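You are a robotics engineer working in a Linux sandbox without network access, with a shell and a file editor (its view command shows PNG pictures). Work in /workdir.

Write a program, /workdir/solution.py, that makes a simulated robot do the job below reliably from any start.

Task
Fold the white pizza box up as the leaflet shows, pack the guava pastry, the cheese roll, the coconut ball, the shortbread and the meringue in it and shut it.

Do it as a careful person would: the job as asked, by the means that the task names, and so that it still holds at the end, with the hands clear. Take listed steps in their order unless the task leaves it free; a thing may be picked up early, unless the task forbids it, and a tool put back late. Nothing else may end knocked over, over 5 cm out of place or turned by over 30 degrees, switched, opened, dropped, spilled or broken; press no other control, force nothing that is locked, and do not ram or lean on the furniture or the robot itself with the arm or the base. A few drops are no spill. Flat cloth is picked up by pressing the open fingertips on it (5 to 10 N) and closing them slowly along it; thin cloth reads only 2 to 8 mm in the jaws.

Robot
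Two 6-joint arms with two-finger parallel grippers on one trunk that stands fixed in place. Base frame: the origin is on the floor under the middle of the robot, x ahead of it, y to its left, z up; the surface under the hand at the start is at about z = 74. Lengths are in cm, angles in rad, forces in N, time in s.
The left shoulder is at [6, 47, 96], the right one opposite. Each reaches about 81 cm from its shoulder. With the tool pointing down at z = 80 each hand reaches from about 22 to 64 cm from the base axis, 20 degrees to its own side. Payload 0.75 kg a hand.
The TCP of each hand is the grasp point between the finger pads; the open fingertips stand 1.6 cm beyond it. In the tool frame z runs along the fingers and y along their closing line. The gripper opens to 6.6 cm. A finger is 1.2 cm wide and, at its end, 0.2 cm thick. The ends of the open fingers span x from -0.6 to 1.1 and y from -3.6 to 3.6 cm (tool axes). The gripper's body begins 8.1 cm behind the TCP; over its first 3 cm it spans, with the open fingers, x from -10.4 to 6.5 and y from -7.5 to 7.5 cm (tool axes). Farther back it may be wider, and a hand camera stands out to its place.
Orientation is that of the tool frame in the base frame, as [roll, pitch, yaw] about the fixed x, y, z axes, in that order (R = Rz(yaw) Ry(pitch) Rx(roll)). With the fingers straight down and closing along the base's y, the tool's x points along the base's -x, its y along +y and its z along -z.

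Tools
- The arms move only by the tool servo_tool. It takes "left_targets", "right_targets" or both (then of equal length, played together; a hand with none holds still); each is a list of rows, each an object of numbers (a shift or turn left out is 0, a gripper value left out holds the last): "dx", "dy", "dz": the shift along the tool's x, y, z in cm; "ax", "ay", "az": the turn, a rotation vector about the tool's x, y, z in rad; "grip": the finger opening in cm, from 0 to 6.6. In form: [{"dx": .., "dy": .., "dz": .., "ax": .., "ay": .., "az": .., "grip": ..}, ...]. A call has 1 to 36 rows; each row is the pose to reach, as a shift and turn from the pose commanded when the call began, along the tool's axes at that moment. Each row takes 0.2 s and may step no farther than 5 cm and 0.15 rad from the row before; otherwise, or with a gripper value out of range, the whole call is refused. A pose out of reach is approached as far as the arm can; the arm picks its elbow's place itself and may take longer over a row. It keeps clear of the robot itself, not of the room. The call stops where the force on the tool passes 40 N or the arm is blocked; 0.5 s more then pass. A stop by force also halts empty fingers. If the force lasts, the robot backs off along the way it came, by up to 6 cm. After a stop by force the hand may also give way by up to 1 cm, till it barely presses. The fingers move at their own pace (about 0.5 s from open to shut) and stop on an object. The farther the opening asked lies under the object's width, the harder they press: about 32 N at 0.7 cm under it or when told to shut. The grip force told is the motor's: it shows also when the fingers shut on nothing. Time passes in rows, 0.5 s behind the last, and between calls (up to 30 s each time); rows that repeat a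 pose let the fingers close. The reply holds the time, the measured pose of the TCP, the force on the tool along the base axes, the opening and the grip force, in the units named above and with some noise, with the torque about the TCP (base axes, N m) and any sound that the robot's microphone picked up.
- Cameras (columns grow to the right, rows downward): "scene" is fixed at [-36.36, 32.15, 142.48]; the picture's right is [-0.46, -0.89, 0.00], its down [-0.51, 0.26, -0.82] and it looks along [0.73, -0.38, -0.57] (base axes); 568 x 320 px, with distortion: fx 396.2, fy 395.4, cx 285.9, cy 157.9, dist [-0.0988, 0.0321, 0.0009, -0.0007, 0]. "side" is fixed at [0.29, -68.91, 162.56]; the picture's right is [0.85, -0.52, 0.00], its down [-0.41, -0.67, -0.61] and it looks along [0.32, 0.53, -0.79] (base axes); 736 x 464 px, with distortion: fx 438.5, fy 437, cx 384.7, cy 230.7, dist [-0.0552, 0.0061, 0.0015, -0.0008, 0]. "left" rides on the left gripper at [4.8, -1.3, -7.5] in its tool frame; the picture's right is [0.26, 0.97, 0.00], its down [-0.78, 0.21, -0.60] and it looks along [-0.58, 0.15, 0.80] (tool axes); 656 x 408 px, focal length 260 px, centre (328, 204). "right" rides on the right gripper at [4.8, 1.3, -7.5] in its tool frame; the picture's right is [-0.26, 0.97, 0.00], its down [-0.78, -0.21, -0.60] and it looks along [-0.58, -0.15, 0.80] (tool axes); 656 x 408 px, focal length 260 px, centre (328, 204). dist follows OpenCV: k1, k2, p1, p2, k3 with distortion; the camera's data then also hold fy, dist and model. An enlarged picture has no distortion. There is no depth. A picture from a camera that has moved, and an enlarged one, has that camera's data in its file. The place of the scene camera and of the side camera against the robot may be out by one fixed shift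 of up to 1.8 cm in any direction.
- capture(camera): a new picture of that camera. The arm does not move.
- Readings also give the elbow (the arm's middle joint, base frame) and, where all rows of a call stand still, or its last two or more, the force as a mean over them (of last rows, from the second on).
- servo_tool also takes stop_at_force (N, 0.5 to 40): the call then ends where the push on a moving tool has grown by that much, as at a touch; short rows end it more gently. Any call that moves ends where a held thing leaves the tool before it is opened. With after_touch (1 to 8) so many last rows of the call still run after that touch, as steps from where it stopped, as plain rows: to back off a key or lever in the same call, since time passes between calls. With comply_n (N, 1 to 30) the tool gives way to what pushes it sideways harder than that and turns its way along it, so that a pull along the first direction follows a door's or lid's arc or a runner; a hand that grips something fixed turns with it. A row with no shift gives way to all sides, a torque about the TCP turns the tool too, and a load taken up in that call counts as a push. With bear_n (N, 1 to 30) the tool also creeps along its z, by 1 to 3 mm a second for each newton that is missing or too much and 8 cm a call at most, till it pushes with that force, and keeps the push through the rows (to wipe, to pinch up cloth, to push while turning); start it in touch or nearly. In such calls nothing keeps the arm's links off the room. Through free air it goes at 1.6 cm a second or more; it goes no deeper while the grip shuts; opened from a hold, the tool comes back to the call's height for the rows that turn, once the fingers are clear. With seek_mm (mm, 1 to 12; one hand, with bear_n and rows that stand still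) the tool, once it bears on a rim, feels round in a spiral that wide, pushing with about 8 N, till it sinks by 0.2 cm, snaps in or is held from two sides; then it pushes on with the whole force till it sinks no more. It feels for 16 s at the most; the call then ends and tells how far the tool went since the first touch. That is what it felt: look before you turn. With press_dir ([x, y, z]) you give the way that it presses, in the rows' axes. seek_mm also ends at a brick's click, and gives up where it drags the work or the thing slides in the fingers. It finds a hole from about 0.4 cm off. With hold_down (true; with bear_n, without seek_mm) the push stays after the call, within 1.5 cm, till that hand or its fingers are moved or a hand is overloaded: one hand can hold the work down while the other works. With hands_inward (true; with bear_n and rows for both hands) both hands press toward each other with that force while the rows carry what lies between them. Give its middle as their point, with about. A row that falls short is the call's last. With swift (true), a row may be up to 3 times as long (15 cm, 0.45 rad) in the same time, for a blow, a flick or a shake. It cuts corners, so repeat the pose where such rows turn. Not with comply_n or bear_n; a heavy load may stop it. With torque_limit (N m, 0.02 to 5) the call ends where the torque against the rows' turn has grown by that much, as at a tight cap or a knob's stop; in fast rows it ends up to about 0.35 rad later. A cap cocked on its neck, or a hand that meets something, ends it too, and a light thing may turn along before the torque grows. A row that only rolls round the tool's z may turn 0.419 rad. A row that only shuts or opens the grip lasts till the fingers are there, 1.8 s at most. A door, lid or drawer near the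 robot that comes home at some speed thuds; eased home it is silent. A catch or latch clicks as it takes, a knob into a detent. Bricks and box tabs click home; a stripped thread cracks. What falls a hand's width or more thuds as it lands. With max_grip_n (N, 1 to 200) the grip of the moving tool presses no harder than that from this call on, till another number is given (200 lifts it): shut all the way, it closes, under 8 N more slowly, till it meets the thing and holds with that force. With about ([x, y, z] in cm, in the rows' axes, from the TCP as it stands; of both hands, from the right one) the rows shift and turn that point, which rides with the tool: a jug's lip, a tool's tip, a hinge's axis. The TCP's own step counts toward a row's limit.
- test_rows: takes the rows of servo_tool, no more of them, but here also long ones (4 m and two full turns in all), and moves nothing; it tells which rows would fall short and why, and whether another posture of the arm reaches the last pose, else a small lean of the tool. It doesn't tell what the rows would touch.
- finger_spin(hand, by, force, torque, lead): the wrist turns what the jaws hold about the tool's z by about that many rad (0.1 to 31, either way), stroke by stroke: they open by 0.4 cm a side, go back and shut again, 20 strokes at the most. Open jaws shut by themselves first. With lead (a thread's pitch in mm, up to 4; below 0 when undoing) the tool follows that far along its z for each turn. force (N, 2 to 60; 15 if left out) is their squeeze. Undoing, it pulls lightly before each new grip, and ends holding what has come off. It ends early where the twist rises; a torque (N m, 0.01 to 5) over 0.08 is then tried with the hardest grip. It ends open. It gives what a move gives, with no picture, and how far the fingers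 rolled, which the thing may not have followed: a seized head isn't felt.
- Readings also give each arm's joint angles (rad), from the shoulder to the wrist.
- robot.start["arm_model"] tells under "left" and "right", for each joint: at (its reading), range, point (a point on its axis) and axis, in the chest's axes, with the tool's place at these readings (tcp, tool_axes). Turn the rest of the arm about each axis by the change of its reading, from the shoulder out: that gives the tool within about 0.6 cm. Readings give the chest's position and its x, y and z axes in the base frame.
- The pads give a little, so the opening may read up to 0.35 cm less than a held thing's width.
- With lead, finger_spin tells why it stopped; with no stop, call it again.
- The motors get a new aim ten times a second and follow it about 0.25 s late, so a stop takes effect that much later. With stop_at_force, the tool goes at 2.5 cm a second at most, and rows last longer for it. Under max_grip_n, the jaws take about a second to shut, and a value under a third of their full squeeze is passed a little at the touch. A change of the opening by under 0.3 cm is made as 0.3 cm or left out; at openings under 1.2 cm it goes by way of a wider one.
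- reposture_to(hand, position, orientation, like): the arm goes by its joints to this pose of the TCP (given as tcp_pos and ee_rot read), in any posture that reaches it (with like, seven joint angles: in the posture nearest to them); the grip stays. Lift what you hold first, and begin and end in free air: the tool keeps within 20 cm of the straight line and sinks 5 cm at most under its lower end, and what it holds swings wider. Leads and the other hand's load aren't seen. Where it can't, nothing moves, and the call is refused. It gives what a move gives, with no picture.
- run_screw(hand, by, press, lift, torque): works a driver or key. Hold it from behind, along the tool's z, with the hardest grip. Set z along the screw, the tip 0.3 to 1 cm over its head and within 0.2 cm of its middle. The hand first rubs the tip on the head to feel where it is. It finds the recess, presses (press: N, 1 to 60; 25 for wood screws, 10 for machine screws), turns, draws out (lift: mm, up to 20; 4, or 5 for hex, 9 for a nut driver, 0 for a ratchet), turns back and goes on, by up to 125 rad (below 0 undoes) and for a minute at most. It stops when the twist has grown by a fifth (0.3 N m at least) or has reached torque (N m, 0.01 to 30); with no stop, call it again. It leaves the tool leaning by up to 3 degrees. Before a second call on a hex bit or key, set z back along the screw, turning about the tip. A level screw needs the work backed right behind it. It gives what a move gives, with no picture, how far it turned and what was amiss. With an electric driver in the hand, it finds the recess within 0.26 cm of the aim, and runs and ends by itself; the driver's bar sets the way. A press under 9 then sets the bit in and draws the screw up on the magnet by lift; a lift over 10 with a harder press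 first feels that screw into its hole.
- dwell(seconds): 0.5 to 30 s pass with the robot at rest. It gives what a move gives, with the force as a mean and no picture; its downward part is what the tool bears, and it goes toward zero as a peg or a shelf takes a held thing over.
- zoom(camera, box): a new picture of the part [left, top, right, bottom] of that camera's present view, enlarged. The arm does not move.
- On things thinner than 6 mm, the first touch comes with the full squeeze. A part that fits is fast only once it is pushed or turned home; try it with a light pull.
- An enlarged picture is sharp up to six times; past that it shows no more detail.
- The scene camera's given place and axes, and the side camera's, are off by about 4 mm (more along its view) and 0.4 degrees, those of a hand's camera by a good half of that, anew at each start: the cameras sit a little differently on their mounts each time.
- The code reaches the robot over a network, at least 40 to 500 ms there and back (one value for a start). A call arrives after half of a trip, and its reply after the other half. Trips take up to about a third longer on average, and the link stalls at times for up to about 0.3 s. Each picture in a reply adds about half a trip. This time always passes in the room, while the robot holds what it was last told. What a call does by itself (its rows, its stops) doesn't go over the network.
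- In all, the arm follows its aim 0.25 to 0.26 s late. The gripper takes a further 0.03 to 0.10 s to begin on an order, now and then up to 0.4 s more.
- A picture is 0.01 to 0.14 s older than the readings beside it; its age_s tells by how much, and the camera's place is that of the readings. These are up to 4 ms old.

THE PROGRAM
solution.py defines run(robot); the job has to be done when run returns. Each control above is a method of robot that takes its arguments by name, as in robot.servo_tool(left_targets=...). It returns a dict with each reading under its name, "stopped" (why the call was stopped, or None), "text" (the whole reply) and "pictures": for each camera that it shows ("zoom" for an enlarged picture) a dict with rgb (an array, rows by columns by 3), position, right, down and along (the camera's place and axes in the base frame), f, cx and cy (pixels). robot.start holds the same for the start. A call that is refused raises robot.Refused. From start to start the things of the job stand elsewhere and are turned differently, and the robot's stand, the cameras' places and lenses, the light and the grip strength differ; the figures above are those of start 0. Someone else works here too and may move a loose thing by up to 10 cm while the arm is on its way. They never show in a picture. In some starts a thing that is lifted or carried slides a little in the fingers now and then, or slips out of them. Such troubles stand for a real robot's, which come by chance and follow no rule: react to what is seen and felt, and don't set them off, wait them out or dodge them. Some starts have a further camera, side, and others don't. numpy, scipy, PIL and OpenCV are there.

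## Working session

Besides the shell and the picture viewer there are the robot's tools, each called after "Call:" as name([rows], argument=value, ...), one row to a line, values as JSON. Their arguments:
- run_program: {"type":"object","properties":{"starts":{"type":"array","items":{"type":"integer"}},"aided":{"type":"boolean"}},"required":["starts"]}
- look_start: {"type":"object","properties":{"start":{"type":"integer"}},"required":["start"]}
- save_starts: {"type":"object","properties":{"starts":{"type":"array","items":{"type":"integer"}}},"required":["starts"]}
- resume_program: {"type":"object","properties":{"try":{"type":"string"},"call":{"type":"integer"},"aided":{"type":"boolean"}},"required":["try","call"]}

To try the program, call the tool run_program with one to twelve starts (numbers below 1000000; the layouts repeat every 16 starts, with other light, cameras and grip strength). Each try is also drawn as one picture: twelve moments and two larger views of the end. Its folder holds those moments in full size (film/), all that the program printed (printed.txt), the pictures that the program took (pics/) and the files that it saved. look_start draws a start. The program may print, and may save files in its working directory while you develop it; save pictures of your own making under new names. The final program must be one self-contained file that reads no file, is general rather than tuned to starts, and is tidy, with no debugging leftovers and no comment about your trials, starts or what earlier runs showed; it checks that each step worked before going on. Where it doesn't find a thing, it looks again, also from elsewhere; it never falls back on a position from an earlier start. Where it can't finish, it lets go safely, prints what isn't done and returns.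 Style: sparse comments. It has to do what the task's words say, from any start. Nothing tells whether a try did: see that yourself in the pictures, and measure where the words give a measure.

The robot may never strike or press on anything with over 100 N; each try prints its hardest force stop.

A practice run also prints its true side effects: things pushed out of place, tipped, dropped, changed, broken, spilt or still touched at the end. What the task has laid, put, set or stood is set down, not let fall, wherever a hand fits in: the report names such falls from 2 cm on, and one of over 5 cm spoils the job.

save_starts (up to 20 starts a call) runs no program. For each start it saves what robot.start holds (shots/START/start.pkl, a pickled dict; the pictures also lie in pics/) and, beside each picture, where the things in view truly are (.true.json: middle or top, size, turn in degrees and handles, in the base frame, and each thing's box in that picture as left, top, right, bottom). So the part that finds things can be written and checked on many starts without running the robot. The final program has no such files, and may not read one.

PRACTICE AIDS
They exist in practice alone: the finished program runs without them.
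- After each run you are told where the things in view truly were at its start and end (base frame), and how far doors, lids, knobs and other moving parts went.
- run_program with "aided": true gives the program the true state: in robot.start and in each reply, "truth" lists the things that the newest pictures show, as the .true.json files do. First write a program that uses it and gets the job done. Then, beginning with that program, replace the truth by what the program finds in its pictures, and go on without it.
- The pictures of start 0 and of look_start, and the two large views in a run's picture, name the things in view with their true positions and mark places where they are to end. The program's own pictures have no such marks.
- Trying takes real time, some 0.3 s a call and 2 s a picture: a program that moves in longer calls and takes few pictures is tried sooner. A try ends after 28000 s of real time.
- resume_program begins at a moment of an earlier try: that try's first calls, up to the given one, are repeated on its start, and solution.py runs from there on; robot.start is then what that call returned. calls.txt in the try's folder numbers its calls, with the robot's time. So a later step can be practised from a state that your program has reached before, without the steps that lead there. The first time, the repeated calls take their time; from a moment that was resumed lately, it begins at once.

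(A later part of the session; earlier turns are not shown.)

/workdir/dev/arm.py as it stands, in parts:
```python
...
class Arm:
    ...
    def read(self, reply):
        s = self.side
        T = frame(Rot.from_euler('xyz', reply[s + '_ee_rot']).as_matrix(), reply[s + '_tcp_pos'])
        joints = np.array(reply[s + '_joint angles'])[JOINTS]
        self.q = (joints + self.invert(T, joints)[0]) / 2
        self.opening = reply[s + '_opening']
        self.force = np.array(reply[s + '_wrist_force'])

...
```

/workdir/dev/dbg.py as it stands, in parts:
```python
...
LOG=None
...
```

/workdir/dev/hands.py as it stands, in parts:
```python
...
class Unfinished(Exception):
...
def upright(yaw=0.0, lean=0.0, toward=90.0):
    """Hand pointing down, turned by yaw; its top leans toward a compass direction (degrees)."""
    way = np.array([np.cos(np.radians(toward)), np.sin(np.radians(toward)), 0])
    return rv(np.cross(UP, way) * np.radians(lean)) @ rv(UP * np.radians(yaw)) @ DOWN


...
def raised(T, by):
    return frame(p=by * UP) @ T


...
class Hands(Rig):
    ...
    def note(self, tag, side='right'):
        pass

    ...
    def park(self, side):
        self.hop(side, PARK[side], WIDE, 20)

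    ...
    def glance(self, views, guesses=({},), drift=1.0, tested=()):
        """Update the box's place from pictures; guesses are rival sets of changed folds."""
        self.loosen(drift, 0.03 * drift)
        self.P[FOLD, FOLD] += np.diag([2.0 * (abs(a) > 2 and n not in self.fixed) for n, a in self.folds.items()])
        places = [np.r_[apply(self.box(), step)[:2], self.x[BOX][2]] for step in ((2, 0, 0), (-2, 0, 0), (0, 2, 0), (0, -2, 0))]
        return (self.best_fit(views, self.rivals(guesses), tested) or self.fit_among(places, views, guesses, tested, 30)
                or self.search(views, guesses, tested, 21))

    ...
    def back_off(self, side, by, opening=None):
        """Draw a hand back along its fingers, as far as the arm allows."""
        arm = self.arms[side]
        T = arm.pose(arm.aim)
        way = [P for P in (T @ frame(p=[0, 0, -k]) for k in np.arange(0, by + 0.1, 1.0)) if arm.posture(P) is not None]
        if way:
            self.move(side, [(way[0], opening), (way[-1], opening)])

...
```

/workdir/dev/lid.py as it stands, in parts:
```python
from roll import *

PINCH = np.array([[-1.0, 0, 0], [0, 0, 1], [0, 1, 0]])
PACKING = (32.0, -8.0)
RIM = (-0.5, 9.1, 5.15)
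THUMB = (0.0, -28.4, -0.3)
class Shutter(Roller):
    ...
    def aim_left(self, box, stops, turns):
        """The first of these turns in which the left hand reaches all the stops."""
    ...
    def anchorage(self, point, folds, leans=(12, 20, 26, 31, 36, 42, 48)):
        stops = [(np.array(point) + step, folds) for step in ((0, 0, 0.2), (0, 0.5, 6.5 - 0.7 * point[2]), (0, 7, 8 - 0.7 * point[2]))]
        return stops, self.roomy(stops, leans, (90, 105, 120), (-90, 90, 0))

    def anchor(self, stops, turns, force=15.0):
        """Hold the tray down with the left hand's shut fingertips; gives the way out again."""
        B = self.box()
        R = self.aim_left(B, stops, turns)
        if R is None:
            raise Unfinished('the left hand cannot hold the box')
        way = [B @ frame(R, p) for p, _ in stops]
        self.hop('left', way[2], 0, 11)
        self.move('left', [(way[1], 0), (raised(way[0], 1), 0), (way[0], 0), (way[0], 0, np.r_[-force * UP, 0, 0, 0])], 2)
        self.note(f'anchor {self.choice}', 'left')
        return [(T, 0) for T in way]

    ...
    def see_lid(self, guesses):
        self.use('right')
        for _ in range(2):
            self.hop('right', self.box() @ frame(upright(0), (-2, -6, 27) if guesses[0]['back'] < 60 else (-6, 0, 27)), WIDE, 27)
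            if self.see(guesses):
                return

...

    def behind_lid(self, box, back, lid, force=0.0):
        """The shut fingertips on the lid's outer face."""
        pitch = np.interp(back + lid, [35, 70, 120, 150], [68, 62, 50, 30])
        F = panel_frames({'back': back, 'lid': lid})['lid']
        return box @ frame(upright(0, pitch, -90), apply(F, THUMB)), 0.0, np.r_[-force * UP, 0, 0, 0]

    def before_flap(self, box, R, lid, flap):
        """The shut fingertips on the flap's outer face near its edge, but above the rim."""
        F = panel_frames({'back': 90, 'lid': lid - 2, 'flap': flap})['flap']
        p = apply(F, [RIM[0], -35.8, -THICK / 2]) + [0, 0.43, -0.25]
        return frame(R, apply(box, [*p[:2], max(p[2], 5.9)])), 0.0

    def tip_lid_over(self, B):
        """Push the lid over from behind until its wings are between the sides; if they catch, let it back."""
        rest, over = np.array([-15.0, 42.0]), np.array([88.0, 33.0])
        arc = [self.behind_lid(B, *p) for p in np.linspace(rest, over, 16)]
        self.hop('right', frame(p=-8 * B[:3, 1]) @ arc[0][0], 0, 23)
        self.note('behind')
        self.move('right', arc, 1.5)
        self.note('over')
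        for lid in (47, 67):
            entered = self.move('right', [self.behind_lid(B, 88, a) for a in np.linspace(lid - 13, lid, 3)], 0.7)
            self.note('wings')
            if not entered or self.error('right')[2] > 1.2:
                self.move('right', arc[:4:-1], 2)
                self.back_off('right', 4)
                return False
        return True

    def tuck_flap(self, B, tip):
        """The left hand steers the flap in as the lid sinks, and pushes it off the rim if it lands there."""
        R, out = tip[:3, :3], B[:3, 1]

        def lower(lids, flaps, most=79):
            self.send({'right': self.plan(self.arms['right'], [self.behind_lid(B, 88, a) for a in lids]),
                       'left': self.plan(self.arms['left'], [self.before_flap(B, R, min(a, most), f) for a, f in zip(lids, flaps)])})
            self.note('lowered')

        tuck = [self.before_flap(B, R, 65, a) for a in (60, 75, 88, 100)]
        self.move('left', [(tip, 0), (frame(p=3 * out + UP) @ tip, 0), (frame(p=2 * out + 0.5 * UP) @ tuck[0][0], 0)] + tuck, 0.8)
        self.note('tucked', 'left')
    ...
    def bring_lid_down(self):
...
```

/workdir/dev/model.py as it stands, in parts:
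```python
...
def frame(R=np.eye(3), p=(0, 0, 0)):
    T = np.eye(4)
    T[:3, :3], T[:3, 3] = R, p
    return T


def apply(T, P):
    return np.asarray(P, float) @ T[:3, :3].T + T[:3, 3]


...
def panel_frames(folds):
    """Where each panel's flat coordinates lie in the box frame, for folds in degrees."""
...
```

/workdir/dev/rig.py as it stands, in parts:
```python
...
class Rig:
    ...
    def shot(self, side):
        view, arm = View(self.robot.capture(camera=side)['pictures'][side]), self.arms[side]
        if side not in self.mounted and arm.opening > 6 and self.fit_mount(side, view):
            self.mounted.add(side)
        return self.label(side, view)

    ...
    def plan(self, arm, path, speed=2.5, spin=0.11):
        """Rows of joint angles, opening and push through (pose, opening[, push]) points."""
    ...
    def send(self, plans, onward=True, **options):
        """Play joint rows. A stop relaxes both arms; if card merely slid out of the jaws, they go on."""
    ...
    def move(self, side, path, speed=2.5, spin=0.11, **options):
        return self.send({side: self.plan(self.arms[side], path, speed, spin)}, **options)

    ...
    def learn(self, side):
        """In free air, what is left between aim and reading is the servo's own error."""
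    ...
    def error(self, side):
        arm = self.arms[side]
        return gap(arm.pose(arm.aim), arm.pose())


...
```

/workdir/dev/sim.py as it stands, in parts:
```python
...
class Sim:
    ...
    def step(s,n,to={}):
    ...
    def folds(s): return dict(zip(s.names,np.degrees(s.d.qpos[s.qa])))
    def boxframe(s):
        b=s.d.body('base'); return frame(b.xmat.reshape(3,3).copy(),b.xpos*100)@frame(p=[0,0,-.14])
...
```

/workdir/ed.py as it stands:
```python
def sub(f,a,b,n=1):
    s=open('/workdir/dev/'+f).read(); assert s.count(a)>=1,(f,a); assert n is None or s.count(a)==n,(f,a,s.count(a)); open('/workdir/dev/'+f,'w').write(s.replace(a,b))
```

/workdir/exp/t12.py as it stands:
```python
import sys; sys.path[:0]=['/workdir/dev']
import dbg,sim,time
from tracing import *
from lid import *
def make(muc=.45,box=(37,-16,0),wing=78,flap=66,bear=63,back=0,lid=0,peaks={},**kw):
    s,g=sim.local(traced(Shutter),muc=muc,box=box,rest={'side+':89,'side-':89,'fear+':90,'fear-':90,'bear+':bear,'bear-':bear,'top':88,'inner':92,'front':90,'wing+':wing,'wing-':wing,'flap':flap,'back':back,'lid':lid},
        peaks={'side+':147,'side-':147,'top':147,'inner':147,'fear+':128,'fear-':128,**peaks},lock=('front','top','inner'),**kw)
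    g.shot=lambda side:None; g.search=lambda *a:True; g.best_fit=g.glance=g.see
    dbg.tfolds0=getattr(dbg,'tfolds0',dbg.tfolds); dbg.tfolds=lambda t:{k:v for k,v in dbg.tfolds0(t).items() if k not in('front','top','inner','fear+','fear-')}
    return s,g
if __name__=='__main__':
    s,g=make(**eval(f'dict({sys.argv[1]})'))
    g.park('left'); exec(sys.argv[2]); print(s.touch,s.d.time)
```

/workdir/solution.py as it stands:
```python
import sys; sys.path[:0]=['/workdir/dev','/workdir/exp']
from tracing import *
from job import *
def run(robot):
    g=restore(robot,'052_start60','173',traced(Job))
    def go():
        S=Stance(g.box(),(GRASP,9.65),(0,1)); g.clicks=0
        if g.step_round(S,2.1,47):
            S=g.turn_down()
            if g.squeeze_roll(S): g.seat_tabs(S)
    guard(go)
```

```bash
cd /tmp; sed -n 43,52p /workdir/dev/model.py; sed -n 11,28p /workdir/dev/sim.py | cut -c1-330; cat > /tmp/t.py <<'E'
import sys; sys.path[:0]=['/workdir/dev','/workdir/exp']
from t12 import *
import io,re
for kw in eval(sys.argv[1]):
    k0=dict(kw); err=np.array(kw.pop('err',(0,0,0.))); errr=np.array(kw.pop('errr',(0,0,0.)))
    if kw.pop('sprung',0): kw={**dict(back=54,lid=52,bear=82,peaks={'back':100,'lid':100}),**kw}
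    s,g=make(**{**dict(box=(32,-10,0),wing=92,flap=74,bear=88,mu=.9,load=.1,back=23,peaks={'back':82}),**kw})
    dbg.LOG=io.StringIO(); g.arms['left'].cal=g.arms['left'].cal+np.r_[np.zeros(12),err]; g.arms['right'].cal=g.arms['right'].cal+np.r_[np.zeros(12),errr]
    g.park('left'); g.bring_lid_down(); s.step(3000); f=s.folds()
    def st(l):
        d=dict(re.findall(r' (back|lid|flap)=(\d+)',l)); return l[:2]+':'+'/'.join(d.get(k,'0') for k in('back','lid','flap'))+('!' if 'stop' in l else '')
    print(k0,*[st(l) for l in dbg.LOG.getvalue().split('\n') if l.startswith(('over','wings','tucked','lowered','pressed'))],'END',*[f'{f[k]:.0f}' for k in('back','lid','flap')],s.boxframe()[:2,3].round(1),s.touch,flush=True)
E
python3 t.py "[dict(),dict(sprung=1),dict(sprung=1,muc=.8),dict(sprung=1,muc=.6,mu=.7)]"
```

```text
    wing = [(10.7, -32.22), (14.7, -30.7), (14.7, -19.55), (13.95, -18.0), (13.1, -16.75),
            (12.25, -15.85), (11.45, -15.3), (10.7, -15.12)]
    front_ear = [(11.45, 9.32), (15.73, 9.32), (15.73, 13.27), (14.7, 15.3), (11.45, 15.3)]
    back_ear = [(11.45, -14.95), (14.75, -14.95), (15.73, -12.95), (15.73, -9.32), (11.45, -9.32)]
    side = [(11.15, -9.38), (15.95, -9.38), (15.95, 9.38), (11.15, 9.38)]
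    for s, n in ((1, '+'), (-1, '-')):
        def put(poly):
            return [(s * x, y) for x, y in poly[::s]]
        p['side' + n] = ('base', (s * 11.15, 0), (s, 0), put(side))
        p['fear' + n] = ('side' + n, (s * 13.6, 9.32), (0, 1), put(front_ear))
    def __init__(s,start=11,box=(39.5,-35,0),rest={},k=.8,mu=.62,mut=.45,muc=.45,kear=None,klid=None,extra='',soft=.5,peaks={},strength={'inner':1.1},lock=(),load=0):
        st=pickle.load(open(f'/workdir/shots/{start}/start.pkl','rb')); s.start=st
        s.arms={a:Arm(a,st) for a in('left','right')}
        meshes=''.join(f'<mesh name="{n}" vertex="{fmt([[x/100,y/100,z/100] for x,y in v[3] for z in(-.14,.14)])}"/>' for n,v in PANELS.items())
        meshes+=''.join(f'<mesh name="f{g}" vertex="{fmt(np.array(FING)*[1,g,1]/100)}"/>' for g in(1,-1))
        s.k={}
        PARTS={'base':[[(-11.15,-9.65),(11.15,-9.65),(11.15,8.75),(-11.15,8.75)]]+[[(a,c),(b,c),(b,d),(a,d)] for a,b,c,d in((-11.15,11.15,9.2,9.65),(-4.34,4.34,8.75,9.2),(7.96,11.15,8.75,9.2),(-11.15,-7.96,8.75,9.2))],
               'inner':[PANELS['inner'][3]]+[[(g*4.4,19.6),(g*7.9,19.6),(g*7.75,20.02),(g*4.55,20.02)] for g in(1,-1)]}
        for n,ps in PARTS.items(): meshes+=''.join(f'<mesh name="{n}{i}" vertex="{fmt([[x/100,y/100,z/100] for x,y in p for z in(-.14,.14)])}"/>' for i,p in enumerate(ps))
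        def geoms(n): return ''.join(f'<geom name="{m if i else n}" type="mesh" mesh="{m}" density="1800" friction="{muc}" contype="1" conaffinity="3"/>' for i,m in enumerate([f'{n}{i}' for i in range(len(PARTS[n]))] if n in PARTS else [n]))
        def panel(n):
            par,pt,way,poly=PANELS[n]; j='<freejoint name="box"/>'
            if par:
                a=np.array(poly); on=a[abs((a-pt)@way)<.12]; ln=np.ptp(on@[way[1],-way[0]])
                s.k[n]=kk=(kear if kear and 'ear' in n else klid if klid and n in('back','lid') else k*ln/18.8*strength.get(n,1))*0.573
                j=f'<joint name="{n}" pos="{fmt([pt[0]/100,pt[1]/100,0])}" axis="{way[1]} {-way[0]} 0" stiffness="{kk}" damping="{kk*.012}" armature="4e-4" range="-.7 3.2" frictionloss="{5 if n in lock else kk*.026}" solreffriction="0.003 1" solimpfriction=".999 .999 .001"/>'
            pos=f'pos="{box[0]/100} {box[1]/100} 0.7414" quat="{quat(rv([0,0,np.radians(box[2])]))}"' if not par else ''
            return f'<body name="{n}" {pos}>{j}{geoms(n)}'+(f'<geom type="sphere" size=".001" mass="{load*9.81}" contype="0" conaffinity="0"/>' if load and not par else '')+''.join(panel(c) for c in PANELS if PANELS[c][0]==n)+'</body>'
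{} ov:91/29/74 wi:91/43/74 wi:91/63/74 tu:84/71/86 lo:86/81/87 lo:91/76/94 lo:86/86/92 pr:87/94/86 END 87 94 86 [ 32.5 -10.3] {}
{'sprung': 1} ov:64/61/74 wi:72/64/74 wi:74/81/74 tu:74/81/74 lo:75/92/79 lo:77/96/80 pr:78/103/76 END 78 103 76 [ 32.1 -10. ] {}
{'sprung': 1, 'muc': 0.8} ov:64/61/74 wi:72/61/73 END 46 50 73 [32.6 -9.8] {}
{'sprung': 1, 'muc': 0.6, 'mu': 0.7} ov:64/62/74 wi:72/61/73 wi:77/78/73 tu:77/78/78 lo:76/91/82 lo:79/94/82 pr:80/101/77 END 80 101 77 [32.7 -9.9] {}
```

```bash
cd /workdir; python3 - <<'E'
from ed import sub
s=open('dev/lid.py').read()
a=s.index("    def behind_lid(self")
s=s[:a]+'''    def behind_lid(self, box, back, lid, force=0.0):
        """The shut fingertips on the lid's outer face."""
        pitch = np.interp(back + lid, [35, 70, 120, 150], [68, 62, 50, 30])
        F = panel_frames({'back': back, 'lid': lid})['lid']
        return box @ frame(upright(0, pitch, -90), apply(F, THUMB)), 0.0, np.r_[-force * UP, 0, 0, 0]

    def astride_lid(self, box, back, lid, force=0.0):
        """One fingertip on the lid and one on the back wall, which a lid with a soft crease doesn't draw up."""
        F = panel_frames({'back': back, 'lid': lid})
        high = apply(F['lid'], (0, -np.interp(back, [80, 88], [16, 20]), -0.2))
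        across = high - apply(F['back'], (0, -13.4, -0.2))
        R = upright(0, min(np.degrees(np.arctan2(across[2], across[1])), np.interp(back, [50, 85], [55, 63])), -90)
        opening = np.linalg.norm(across)
        return box @ frame(R, high - R[:, 1] * opening / 2), opening, np.r_[-force * UP, 0, 0, 0]

    def before_flap(self, box, R, lid, flap):
        """The shut fingertips on the flap's outer face near its edge, but above the rim."""
        F = panel_frames({'back': 90, 'lid': lid - 2, 'flap': flap})['flap']
        p = apply(F, [RIM[0], -35.8, -THICK / 2]) + [0, 0.43, -0.25]
        return frame(R, apply(box, [*p[:2], max(p[2], 5.9)])), 0.0

    def tip_lid_over(self, push, rest, over, lever):
        """Push the lid over from behind until its wings are between the sides; if they catch, let it back."""
        arc = [push(*p) for p in np.linspace(rest, over, 16)]
        self.hop('right', frame(p=-8 * self.box()[:3, 1]) @ arc[0][0], arc[0][1], 23)
        self.note('behind')
        self.move('right', arc, 1.5)
        self.note('over')
        for lids in np.split(np.linspace(over[1], 67, 12), 4):
            entered = self.move('right', [push(88, a) for a in lids], 0.7)
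            self.note('wings')
            if not entered or self.error('right')[2] > 0.4 + 0.8 * lever:
                self.move('right', arc[:2:-1], 2)
                self.back_off('right', 4)
                return False
        return True

    def tuck_flap(self, push, tip, lever):
        """The left hand steers the flap in as the lid sinks, and pushes it off the rim if it lands there."""
        B = self.box()
        R, out = tip[:3, :3], B[:3, 1]

        def lower(lids, flaps, most=79):
            self.send({'right': self.plan(self.arms['right'], [push(88, a) for a in lids]),
                       'left': self.plan(self.arms['left'], [self.before_flap(B, R, min(a, most), f) for a, f in zip(lids, flaps)])})
            self.note('lowered')

        tuck = [self.before_flap(B, R, 65, a) for a in (60, 75, 88, 100)]
        self.move('left', [(tip, 0), (frame(p=3 * out + UP) @ tip, 0), (frame(p=2 * out + 0.5 * UP) @ tuck[0][0], 0)] + tuck, 0.8)
        self.note('tucked', 'left')
        lower(np.linspace(67, 80, 12), np.linspace(100, 106, 12))
        for bend in (112, 122, 132):
            lower([82, 83, 83, 83, 83, 83, 84, 85, 86, 86], [106, 106, (106 + bend) / 2, bend, bend, bend, 100, 88, 82, 82])
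            if self.error('right')[2] < 0.75 * lever:
                break
        self.move('left', [(frame(p=2 * out + UP) @ tip, 0)])

    def press_lid(self, push):
        """Press the lid home, and leave it slowly."""
        self.move('right', [push(88, 91)] + [push(88, 93, 12)] * 4, 0.5)
        self.note('pressed')
        T, opening, _ = push(88, 91)
        self.move('right', [(raised(T, by), opening) for by in (0, 1, 2, 3, 5, 7)], 1.0)
        self.move('right', [(frame(p=-8 * self.box()[:3, 1] + 18 * UP) @ T, WIDE)])
        self.note('shut')

    def bring_lid_down(self):
        B, back, lid = self.box(), self.folds['back'], self.folds['lid']
        if lid < 25:
            push, rest, over, lever = partial(self.behind_lid, B), (-15, 42), (88, 33), 1.0
        else:
            push, rest, over, lever = partial(self.astride_lid, B), (back - 15, lid - 5), (88, min(lid - 5, 45)), 0.4
        way_out = self.anchor(*self.anchorage(RIM, {'back': 88, 'lid': 50}, (43, 48)), 14, look=True)
        if not self.tip_lid_over(push, rest, over, lever):
            return self.move('left', way_out)
        self.tuck_flap(push, way_out[0][0], lever)
        self.move('left', way_out[-1:])
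        self.press_lid(push)

    def shut_lid(self):
        self.see_lid([{'back': self.folds['back']}])
        pressed = False
        for _ in range(5):
            pressed = not pressed and self.folds['back'] + self.folds['lid'] > 155 and self.folds['flap'] > 65
            if pressed:
                self.hop('right', raised(self.behind_lid(self.box(), 88, 80)[0], 4), 0, 14)
                self.press_lid(partial(self.behind_lid, self.box()))
            else:
                self.bring_lid_down()
            self.see_lid([dict(zip(('back', 'lid', 'flap', 'wing+', 'wing-'), (*a, 87, 87)))
                          for a in ((88, 93, 88), (87, 80, 80), (87, 82, 45), (80, 60, 70), (65, 40, 70), (52, 50, 65), (45, 32, 70), (42, 18, 70))])
            self.note('seen')
            if self.folds['back'] + self.folds['lid'] > 176:
                return
        raise Unfinished('the lid does not stay shut')
'''
open('dev/lid.py','w').write(s)
sub('lid.py',"from roll import *\n","from roll import *\nfrom functools import partial\n")
sub('lid.py','''    def anchor(self, stops, turns, force=15.0):
        """Hold the tray down with the left hand's shut fingertips; gives the way out again."""
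        B = self.box()
        R = self.aim_left(B, stops, turns)
        if R is None:
            raise Unfinished('the left hand cannot hold the box')
        way = [B @ frame(R, p) for p, _ in stops]
        self.hop('left', way[2], 0, 11)
''','''    def anchor(self, stops, turns, force=15.0, look=False):
        """Hold the tray down with the left hand's shut fingertips; gives the way out again."""
        R = self.aim_left(self.box(), stops, turns)
        if R is None:
            raise Unfinished('the left hand cannot hold the box')
        self.hop('left', self.box() @ frame(R, stops[2][0]), WIDE if look else 0, 11)
        if look:
            self.glance([self.shot('left')], drift=0.6)
        way = [self.box() @ frame(R, p) for p, _ in stops]
        self.move('left', [(way[2], 0)] * 3 * look + [(way[1], 0), (raised(way[0], 1), 0)], 2)
''')
sub('lid.py',"""        self.move('left', [(way[1], 0), (raised(way[0], 1), 0), (way[0], 0), (way[0], 0, np.r_[-force * UP, 0, 0, 0])], 2)
""","""        self.learn('left')
        self.move('left', [(way[0], 0), (way[0], 0, np.r_[-force * UP, 0, 0, 0])], 2)
""")
E
cd /tmp; sed -n 138,145p /workdir/dev/sim.py;  python3 t.py "[dict(),dict(sprung=1),dict(sprung=1,muc=.8),dict(sprung=1,muc=.6,mu=.7)]"
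```

```text
def local(cls,**kw):
    import dbg
    dbg.LOG=__import__('sys').stdout; dbg.save=lambda g:None
    s=Sim(**kw); s.start=dict(s.start,**s.reply()); g=cls(s)
    from rig import BOX,FOLD,FOLDS
    def look(*a,**k):
        B=s.boxframe(); g.x[BOX]=[B[0,3],B[1,3],np.arctan2(B[1,0],B[0,0])]; f=s.folds(); g.x[FOLD]=[f[n] for n in FOLDS]; g.seen=(None,None); return True
    g.look=g.see=look; look(); g.room=np.full((170,320),50.); g.table_edge=15.; g.robot=s; return s,g
{} ov:91/29/74 wi:91/35/74 wi:91/44/74 wi:91/54/74 wi:91/63/74 tu:85/70/87 lo:86/81/88 lo:91/76/94 lo:86/86/92 pr:88/94/86 END 87 94 86 [ 32.5 -10.3] {}
{'sprung': 1} ov:80/58/74 wi:81/59/74 wi:82/63/74 wi:83/66/74 wi:84/70/74 tu:84/70/89 lo:86/81/91 lo:87/85/92 pr:87/94/86 END 87 94 86 [ 32.  -10.1] {}
{'sprung': 1, 'muc': 0.8} ov:80/57/74 wi:81/58/74 wi:82/63/74 wi:83/66/74 wi:84/70/74 tu:84/70/89 lo:86/81/92 lo:88/83/93 pr:87/94/86 END 87 94 86 [ 32.  -10.1] {}
{'sprung': 1, 'muc': 0.6, 'mu': 0.7} ov:80/57/74 wi:81/58/74 wi:82/62/74 wi:83/66/74 wi:84/70/74 tu:84/70/89 lo:86/81/92 lo:87/84/92 pr:87/94/86 END 87 94 86 [ 32.  -10.1] {}
```

```bash
cd /workdir; cp bak/driver.py solution.py; wc -l dev/*.py; cat solution.py; cat dev/job.py
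```

```text
    20 dev/an1.py
    38 dev/an2.py
    19 dev/an3.py
     9 dev/an4.py
   124 dev/arm.py
    29 dev/base0.py
   130 dev/dbg.py
    42 dev/fingerfit.py
    37 dev/fit0.py
   272 dev/fold.py
   351 dev/hands.py
    64 dev/job.py
    20 dev/lay.py
   200 dev/lid.py
   195 dev/model.py
   281 dev/pack.py
   137 dev/paint.py
    69 dev/pastry.py
   322 dev/rig.py
   195 dev/roll.py
    46 dev/scene.py
    16 dev/sheet.py
   145 dev/sim.py
    26 dev/tracing.py
    29 dev/util.py
  2816 total
import sys; sys.path[:0]=['/workdir/dev','/workdir/exp']
from tracing import *
from job import *
def run(robot):
    g=traced(Job)(Counted(robot))
    guard(lambda: log('LEFT',g.work()))
from pack import *


class Job(Packer):
    def fold_sides(self):
        for name in SIDES:
            self.crease(name, 78)

    def fold_ears(self):
        for name in ('fear+', 'bear+', 'bear-', 'fear-'):
            self.tuck_ear(name)

    def fold_front(self):
        self.crease('top', 73)
        if self.folds['inner'] > self.folds['top']:
            self.crease('top', 80)
        self.crease('front', 39)

    def fold_lid(self):
        for name in ('wing-', 'wing+'):
            self.crease(name, 86, 2)
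        self.crease('flap', 71)
        for name in ('bear+', 'bear-'):
            self.press_ear(name)

    def retreat(self):
        """Put down what is held, and bring both hands up and away from the box."""
        if self.load:
            self.put_back()
        for side in ('left', 'right'):
            if self.arms[side].pose()[2, 3] < TABLE + 9:
                self.back_off(side, 7, WIDE if side == 'right' else None)
            self.park(side)

    def work(self):
        """Do the steps in turn, each again after a fresh look if it fails. Gives what is not done."""
        steps = [('finding the box', self.survey), ('folding the sides up', self.fold_sides),
                 ('folding the ears in', self.fold_ears), ('raising the front wall', self.fold_front),
                 ('rolling the front wall in', self.roll_in), ('creasing the wings and the flap', self.fold_lid),
                 ('raising the lid', self.raise_lid), ('packing the pastries', self.pack), ('shutting the lid', self.shut_lid)]
        troubles = (Unfinished, OutOfReach, self.robot.Refused)
        failures = 0
        while steps and failures < 3:
            try:
                if failures:
                    self.retreat()
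                    self.overview()
                steps[0][1]()
                self.note('DONE ' + steps[0][0])
                steps, failures = steps[1:], 0
            except troubles as trouble:
                print(f'{steps[0][0]}: {trouble}')
                self.note(f'TROUBLE {steps[0][0]}: {trouble!r}')
                failures += 1
        try:
            self.retreat()
        except troubles as trouble:
            print(f'clearing the hands: {trouble}')
        return [name for name, _ in steps]


def run(robot):
    left = Job(robot).work()
    print('Not done: ' + ', '.join(left) if left else 'The box is folded, packed and shut.')
```

```bash
cd /workdir; cat dev/pack.py
```

```text
from lid import *
from pastry import *

INSIDE = np.array([[-9.9, -8.5], [9.9, 7.7]])
PLACES = np.array([(x, y) for x in (-6.2, 0, 6.2) for y in (3.4, -4.2)])
SPOTS = np.stack(np.meshgrid(np.arange(-7.7, 7.8, 0.7), np.arange(-6.3, 5.7, 0.7)), -1).reshape(-1, 2)
LEANS = (0, 10, 18, 25, 31, 37, 43)
CARRYING, GENTLE = 6.0, 3.0


class Relief:
    """The heights of the box and the pastries, widened by a margin."""
    CELL, CORNER = 0.2, np.array([0.0, -100.0])

    def __init__(self, box, folds, pastries, margin):
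        self.z = np.zeros((500, 800), np.float32)
        for name, F in list(panel_frames(folds).items())[1:]:
            poly, (n, d) = np.array(PANELS[name][3]), PRISMS[name]
            P = np.stack(np.meshgrid(*(np.arange(a, b, 0.12) for a, b in zip(poly.min(0), poly.max(0))), (-0.13, 0.13)), -1).reshape(-1, 3)
            P = apply(box @ F, P[(P @ n.T < d + 0.01).all(1)])
            np.maximum.at(self.z, self.cells(P), P[:, 2] - TABLE)
        for name, place in pastries.items():
            for ring in pastry_points(name, place).reshape(-1, len(COMPASS), 3):
                top = cv2.fillConvexPoly(np.zeros_like(self.z), np.c_[self.cells(ring)[::-1]].astype(np.int32), ring[0, 2] - TABLE + 0.5)
                self.z = np.maximum(self.z, top)
        k = 2 * round(margin / self.CELL) + 1
        self.z = cv2.dilate(self.z, cv2.getStructuringElement(cv2.MORPH_ELLIPSE, (k, k)))
        self.z += margin * (self.z > 0)

    def cells(self, P):
        ij = np.clip(((P[..., :2] - self.CORNER) / self.CELL).round().astype(int), 0, np.array(self.z.shape) - 1)
        return ij[..., 0], ij[..., 1]

    def clears(self, P):
        return (P[..., 2] - TABLE > self.z[self.cells(P)]).all(-1)


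def grasp(place, yaw, lean):
    """The hand's pose round a pastry, leaning back toward its camera."""
    R, rise = upright(yaw, lean, yaw + 180), 0.45 + 0.45 * np.sin(np.radians(lean))
    return frame(R, np.array([*place[:2], TABLE + FOOT + rise]) + 0.5 * R[:, 2] * [1, 1, 0])


def hand_points(T, opening):
    return apply(T, np.vstack([HULL[::2], fingers(opening)]))


class Packer(Shutter):
    def __init__(self, robot):
        super().__init__(robot)
        self.loose, self.packed, self.last, self.vacated = {}, {}, {}, []

    def pastries(self, but=None):
        B = self.box()
        inside = {n: np.r_[apply(B, [*p[:2], 0])[:2], p[2] + self.x[BOX][2]] for n, p in self.packed.items()}
        return {n: p for n, p in {**self.loose, **inside}.items() if n != but}

    def reliefs(self, but):
        return [Relief(self.box(), self.folds, self.pastries(but), margin) for margin in (0.2, 0.5, 0.9)]

    def picks(self, side, name, lean, reliefs):
        """Yaws at which a hand can take a pastry, each with a cost."""
        width, length, radius = PASTRIES[name][:3]
        place, arm = self.loose[name], self.arms[side]
        period, found = 10 if 2 * radius == length else 90 if width == length else 180, {}
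        for turn in range(0, 360, 10):
            yaw, askew = np.degrees(place[2]) + 90 + turn, min(turn % period, -turn % period)
            T = grasp(place, yaw, lean)
            room = askew <= 20 and arm.slack(T) > 0.8 and sum(r.clears(hand_points(T, min(WIDE, width + 1.8))) for r in reliefs)
            if room and self.reaches(side, T) and self.reaches(side, raised(T, CARRYING)):
                found[yaw] = 0.8 * (3 - room) + 0.3 * max(0, 3 - arm.slack(T)) + askew ** 2 / 300
        return found

    def puts(self, name, lean, reliefs):
        """Places and yaws at which a pastry can be let go in the box, cheapest first."""
        width, B, found = PASTRIES[name][0], self.box(), []
        free = [p for p in PLACES if all(np.linalg.norm(p - q[:2]) > 3.5 for q in self.packed.values())]
        away = np.linalg.norm(SPOTS[:, None] - (free or PLACES), axis=2).min(1)
        spots = apply(B, np.c_[SPOTS, 0 * away]) * [1, 1, 0]
        for yaw in np.degrees(self.x[BOX][2]) + np.arange(0, 360, 15):
            body = pastry_points(name, (0, 0, np.radians(yaw - 90)))
            P = np.vstack([hand_points(grasp((0, 0), yaw, lean), width + 0.9), body + 0.1 * UP])
            flat = (body @ B[:3, :3])[:, :2]
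            fits = np.flatnonzero(((SPOTS + flat.min(0) > INSIDE[0]) & (SPOTS + flat.max(0) < INSIDE[1])).all(1))
            for relief, cost in zip(reliefs, (3, 0.7, 0)):
                fits = fits[relief.clears(spots[fits, None] + P[P[:, 2] < TABLE + 15])]
                found += [(cost + 0.6 * away[i] ** 1.5, spots[i], yaw) for i in fits]
        return sorted(found, key=lambda f: f[0])

    def first_put(self, side, lean, puts):
        """The cheapest of these puts that a hand reaches."""
        for cost, spot, yaw in puts:
            T = grasp(spot, yaw, lean)
            slack = self.arms[side].slack(T)
            if slack > 1.2 and self.reaches(side, T) and self.reaches(side, raised(T, CARRYING)):
                return cost + (0.08 * min(slack, 12) if side == 'left' else 0.8), spot, yaw
        return None

    def plan_carry(self, name, relay=None):
        """The best hand, lean and yaw to take a pastry with, and where and at what yaw to put it."""
        reliefs, plans = self.reliefs(name), []
        for lean in LEANS:
            if plans and min(p[0] for p in plans) < 0.07 * lean:
                break
            picks = {side: self.picks(side, name, lean, reliefs) for side in CAL}
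            if relay is not None:
                puts = [(0, relay, yaw) for yaw in range(0, 360, 15)
                        if reliefs[1].clears(np.vstack([hand_points(grasp(relay, yaw, lean), WIDE), pastry_points(name, (*relay, np.radians(yaw - 90)))]))]
            else:
                puts = self.puts(name, lean, reliefs) if any(picks.values()) else []
            for side in filter(picks.get, CAL):
                put = self.first_put(side, lean, puts)
                if put:
                    more, yaw = min((c + abs((y - put[2] + 180) % 360 - 180) / 200, y) for y, c in picks[side].items())
                    plans.append((put[0] + more + 0.07 * lean, side, lean, yaw, *put[1:]))
        return min(plans, key=lambda p: p[0])[1:] if plans else None

    def spot(self, view):
        """Note the pastries that a picture shows, in the box or outside it."""
        seen = spot_pastries(view, self.camera(view))
        for name, place in list(seen.items()):
            known = [n for n, p in self.pastries().items() if np.linalg.norm(place[:2] - p[:2]) < 2]
            if place[3] > 0.22 and known:
                if name not in known:
                    del seen[name]
                continue
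            for other, p in self.pastries().items():
                if other == name or np.linalg.norm(place[:2] - p[:2]) < 2:
                    self.loose.pop(other, None), self.packed.pop(other, None)
            P = apply(inv(self.box()), pastry_points(name, place))[:, :2]
            if ((P > INSIDE[0] - 0.6) & (P < INSIDE[1] + 0.6)).all():
                self.packed[name] = np.r_[P.mean(0), place[2] - self.x[BOX][2]]
            else:
                self.loose[name] = place[:3]
            self.last[name] = place[:2]
        self.note_seen(view.side, seen)
        return seen

    def note_seen(self, side, seen):
        pass

    def look_at(self, side, point, turn=0.0, distance=31.0):
        """Point a hand's camera at a place on the table, if the arm can."""
        x, y = np.array(point) - self.arms[side].point[1][:2]
        yaw = np.degrees(np.arctan2(y, x))
        for lean in (0, 12, 24):
            R = upright(yaw + turn, lean, yaw + 180)
            T = frame(R, np.array([*point, TABLE]) - R @ (MOUNT[side][:3, 3] - TIP + distance * np.array([-0.29, -0.04 * MOUNT[side][1, 3], 0.96])))
            if self.arms[side].slack(T) > 3 and self.reaches(side, T):
                self.use(side)
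                self.hop(side, T, WIDE, 18)
                return True
        return False

    def find_pastries(self):
        """Look over the table, and in and round the box, until every pastry is accounted for."""
        middle = self.x[BOX][:2]
        places = [('left', p) for n, p in self.last.items() if n not in self.pastries()]
        places += [('left', p) for p in ((40, 20), (47, 11), (32, 20), (56, 18), middle + [0, 13])]
        places += [('right', middle + d) for d in ((0, 0), (-2, 12), (14, 4), (16, -14), (-4, -22))]
        for turn, distance in ((0, 31), (70, 27), (-70, 24)):
            for side, point in places:
                if len(self.pastries()) == len(PASTRIES):
                    return
                if self.look_at(side, point, turn, distance):
                    self.spot(self.shot(side))

    def close_in(self, side, name, lean, yaw, trust):
        """Stand over a pastry and measure it. Gives the pose to grasp it in, or None if it isn't there."""
        first = self.loose[name]
        period = np.pi / (1 + (name == 'guava pastry')) if 2 * PASTRIES[name][2] != PASTRIES[name][1] else 1e-3

        def aim():
            turned = (self.loose[name][2] - first[2] + period / 2) % period - period / 2
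            return grasp(self.loose[name], yaw + np.degrees(turned), lean), abs(turned)

        for back in (9.0, 4.8, 9.0):
            self.hop(side, aim()[0] @ frame(p=[0, 0, -back]), WIDE, 8 * (back > 5))
            seen = name in self.spot(self.shot(side))
            if not seen and back > 5 and not trust:
                self.loose.pop(name, None)
            if name not in self.loose or np.linalg.norm((self.loose[name] - first)[:2]) > 2 or aim()[1] > 0.3:
                return None
            if seen and back < 5:
                break
        return aim()[0]

    def reach_down(self, side, above, T, opening=None):
        self.move(side, [(above, opening)], 2)
        self.learn(side)
        return self.move(side, [(above, opening), (T, opening)], 1.2)

    def set_down(self, side, T):
        arm = self.arms[side]
        self.reach_down(side, raised(T, 1.5), T)
        held = arm.opening > 1.2
        opening = min(WIDE, arm.opening + 0.9)
        self.note('down', side)
        self.move(side, [(T, opening)] * 3 + [(raised(T, 2), opening), (raised(T, CARRYING), opening)], 1.5)
        self.load = None
        return held

    def put_back(self):
        self.hop(self.load, raised(self.origin, CARRYING), None, CARRYING)
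        self.set_down(self.load, self.origin)

    def carry(self, name, plan, trust, relay=False):
        side, lean, take, spot, yaw = plan
        arm, (width, length, *_) = self.arms[side], PASTRIES[name]
        self.use(side)
        T = self.close_in(side, name, lean, take, trust)
        if T is None or not self.reaches(side, T):
            return
        self.reach_down(side, T @ frame(p=[0, 0, -3.5]), T, min(WIDE, width + 1.8))
        self.move(side, [(T, 0)] * 11, max_grip_n=GENTLE)
        self.note('taken', side)
        origin = self.loose.pop(name)
        if not 1.2 < arm.opening < min(6.3, width + 1.3):
            self.move(side, [(T, WIDE)] * 3 + [(raised(T, CARRYING), WIDE)])
            return
        self.move(side, [(raised(T, 1), 0), (raised(T, CARRYING), 0)], 1.5)
        self.load, self.origin = side, T
        for attempt in range(4):
            if arm.opening > 1.2:
                self.hop(side, self.above(side, raised(grasp(spot, yaw, lean), CARRYING), 6 * (attempt == 2)), None, CARRYING)
            self.note('carried', side)
            if arm.opening < 1.2:
                self.load = None
                return
            B = self.box()
            if not relay and not self.glance([self.shot(side)], drift=0.5):
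                continue
            moved = np.linalg.norm(gap(B, self.box()) * [1, 1, 0, 0, 0, 10]) > 1.2
            if not moved:
                place = self.box() @ inv(B) @ grasp(spot, yaw, lean)
                if self.set_down(side, place) and not relay:
                    self.packed[name] = np.r_[apply(inv(B), [*spot[:2], 0])[:2], np.radians(yaw - 90) - self.x[BOX][2]]
                    self.vacated.append(origin[:2])
                self.hop(side, self.above(side, raised(place, CARRYING), 4), WIDE)
                self.spot(self.shot(side))
                return
            put = self.first_put(side, lean, self.puts(name, lean, self.reliefs(name)))
            if put is None:
                break
            _, spot, yaw = put
        self.put_back()
        self.park('left')
        self.overview()

    def check_packed(self):
        """Look into the box; a pastry that doesn't show there is looked for outside."""
        seen = set()
        for turn in (0, 60, -60):
            if seen != set(PASTRIES) and self.look_at('right', self.x[BOX][:2], turn, 29) and self.see():
                seen |= set(self.spot(self.seen[0]))
        doubtful = {n: self.packed.pop(n) for n in set(self.packed) - seen}
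        self.find_pastries()
        self.packed.update({n: p for n, p in doubtful.items() if n not in self.pastries()})
        return not self.loose

    def pack(self):
        tries = dict.fromkeys(PASTRIES, 0)
        for _ in range(22):
            if len(self.packed) == len(PASTRIES) and self.check_packed():
                return
            self.find_pastries()
            shoulder = self.arms['left'].point[1][:2]
            names = sorted(self.loose, key=lambda n: -max(60, np.linalg.norm(self.loose[n][:2] - shoulder)) - PASTRIES[n][1] + 3 * tries[n])
            name, plan = next(((n, p) for n in names for p in [self.plan_carry(n)] if p), (None, None))
            relay = plan is None
            if relay:
                spots = sorted(self.vacated, key=lambda p: np.linalg.norm(p - self.arms['right'].point[1][:2]))
                name, plan = next(((n, p) for n in names for s in spots[:3] if np.linalg.norm(s - self.loose[n][:2]) > 4
                                   for p in [self.plan_carry(n, s)] if p), (None, None))
            if plan is None:
                break
            self.note(f'plan {name} {plan[:2]} {plan[2]:.0f} {plan[4]:.0f} {np.round(plan[3][:2], 1)}')
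            self.carry(name, plan, tries[name] % 2 == 1, relay)
            tries[name] += 1
        if len(self.packed) < len(PASTRIES):
            raise Unfinished('not packed: ' + ', '.join(n for n in PASTRIES if n not in self.packed))
```

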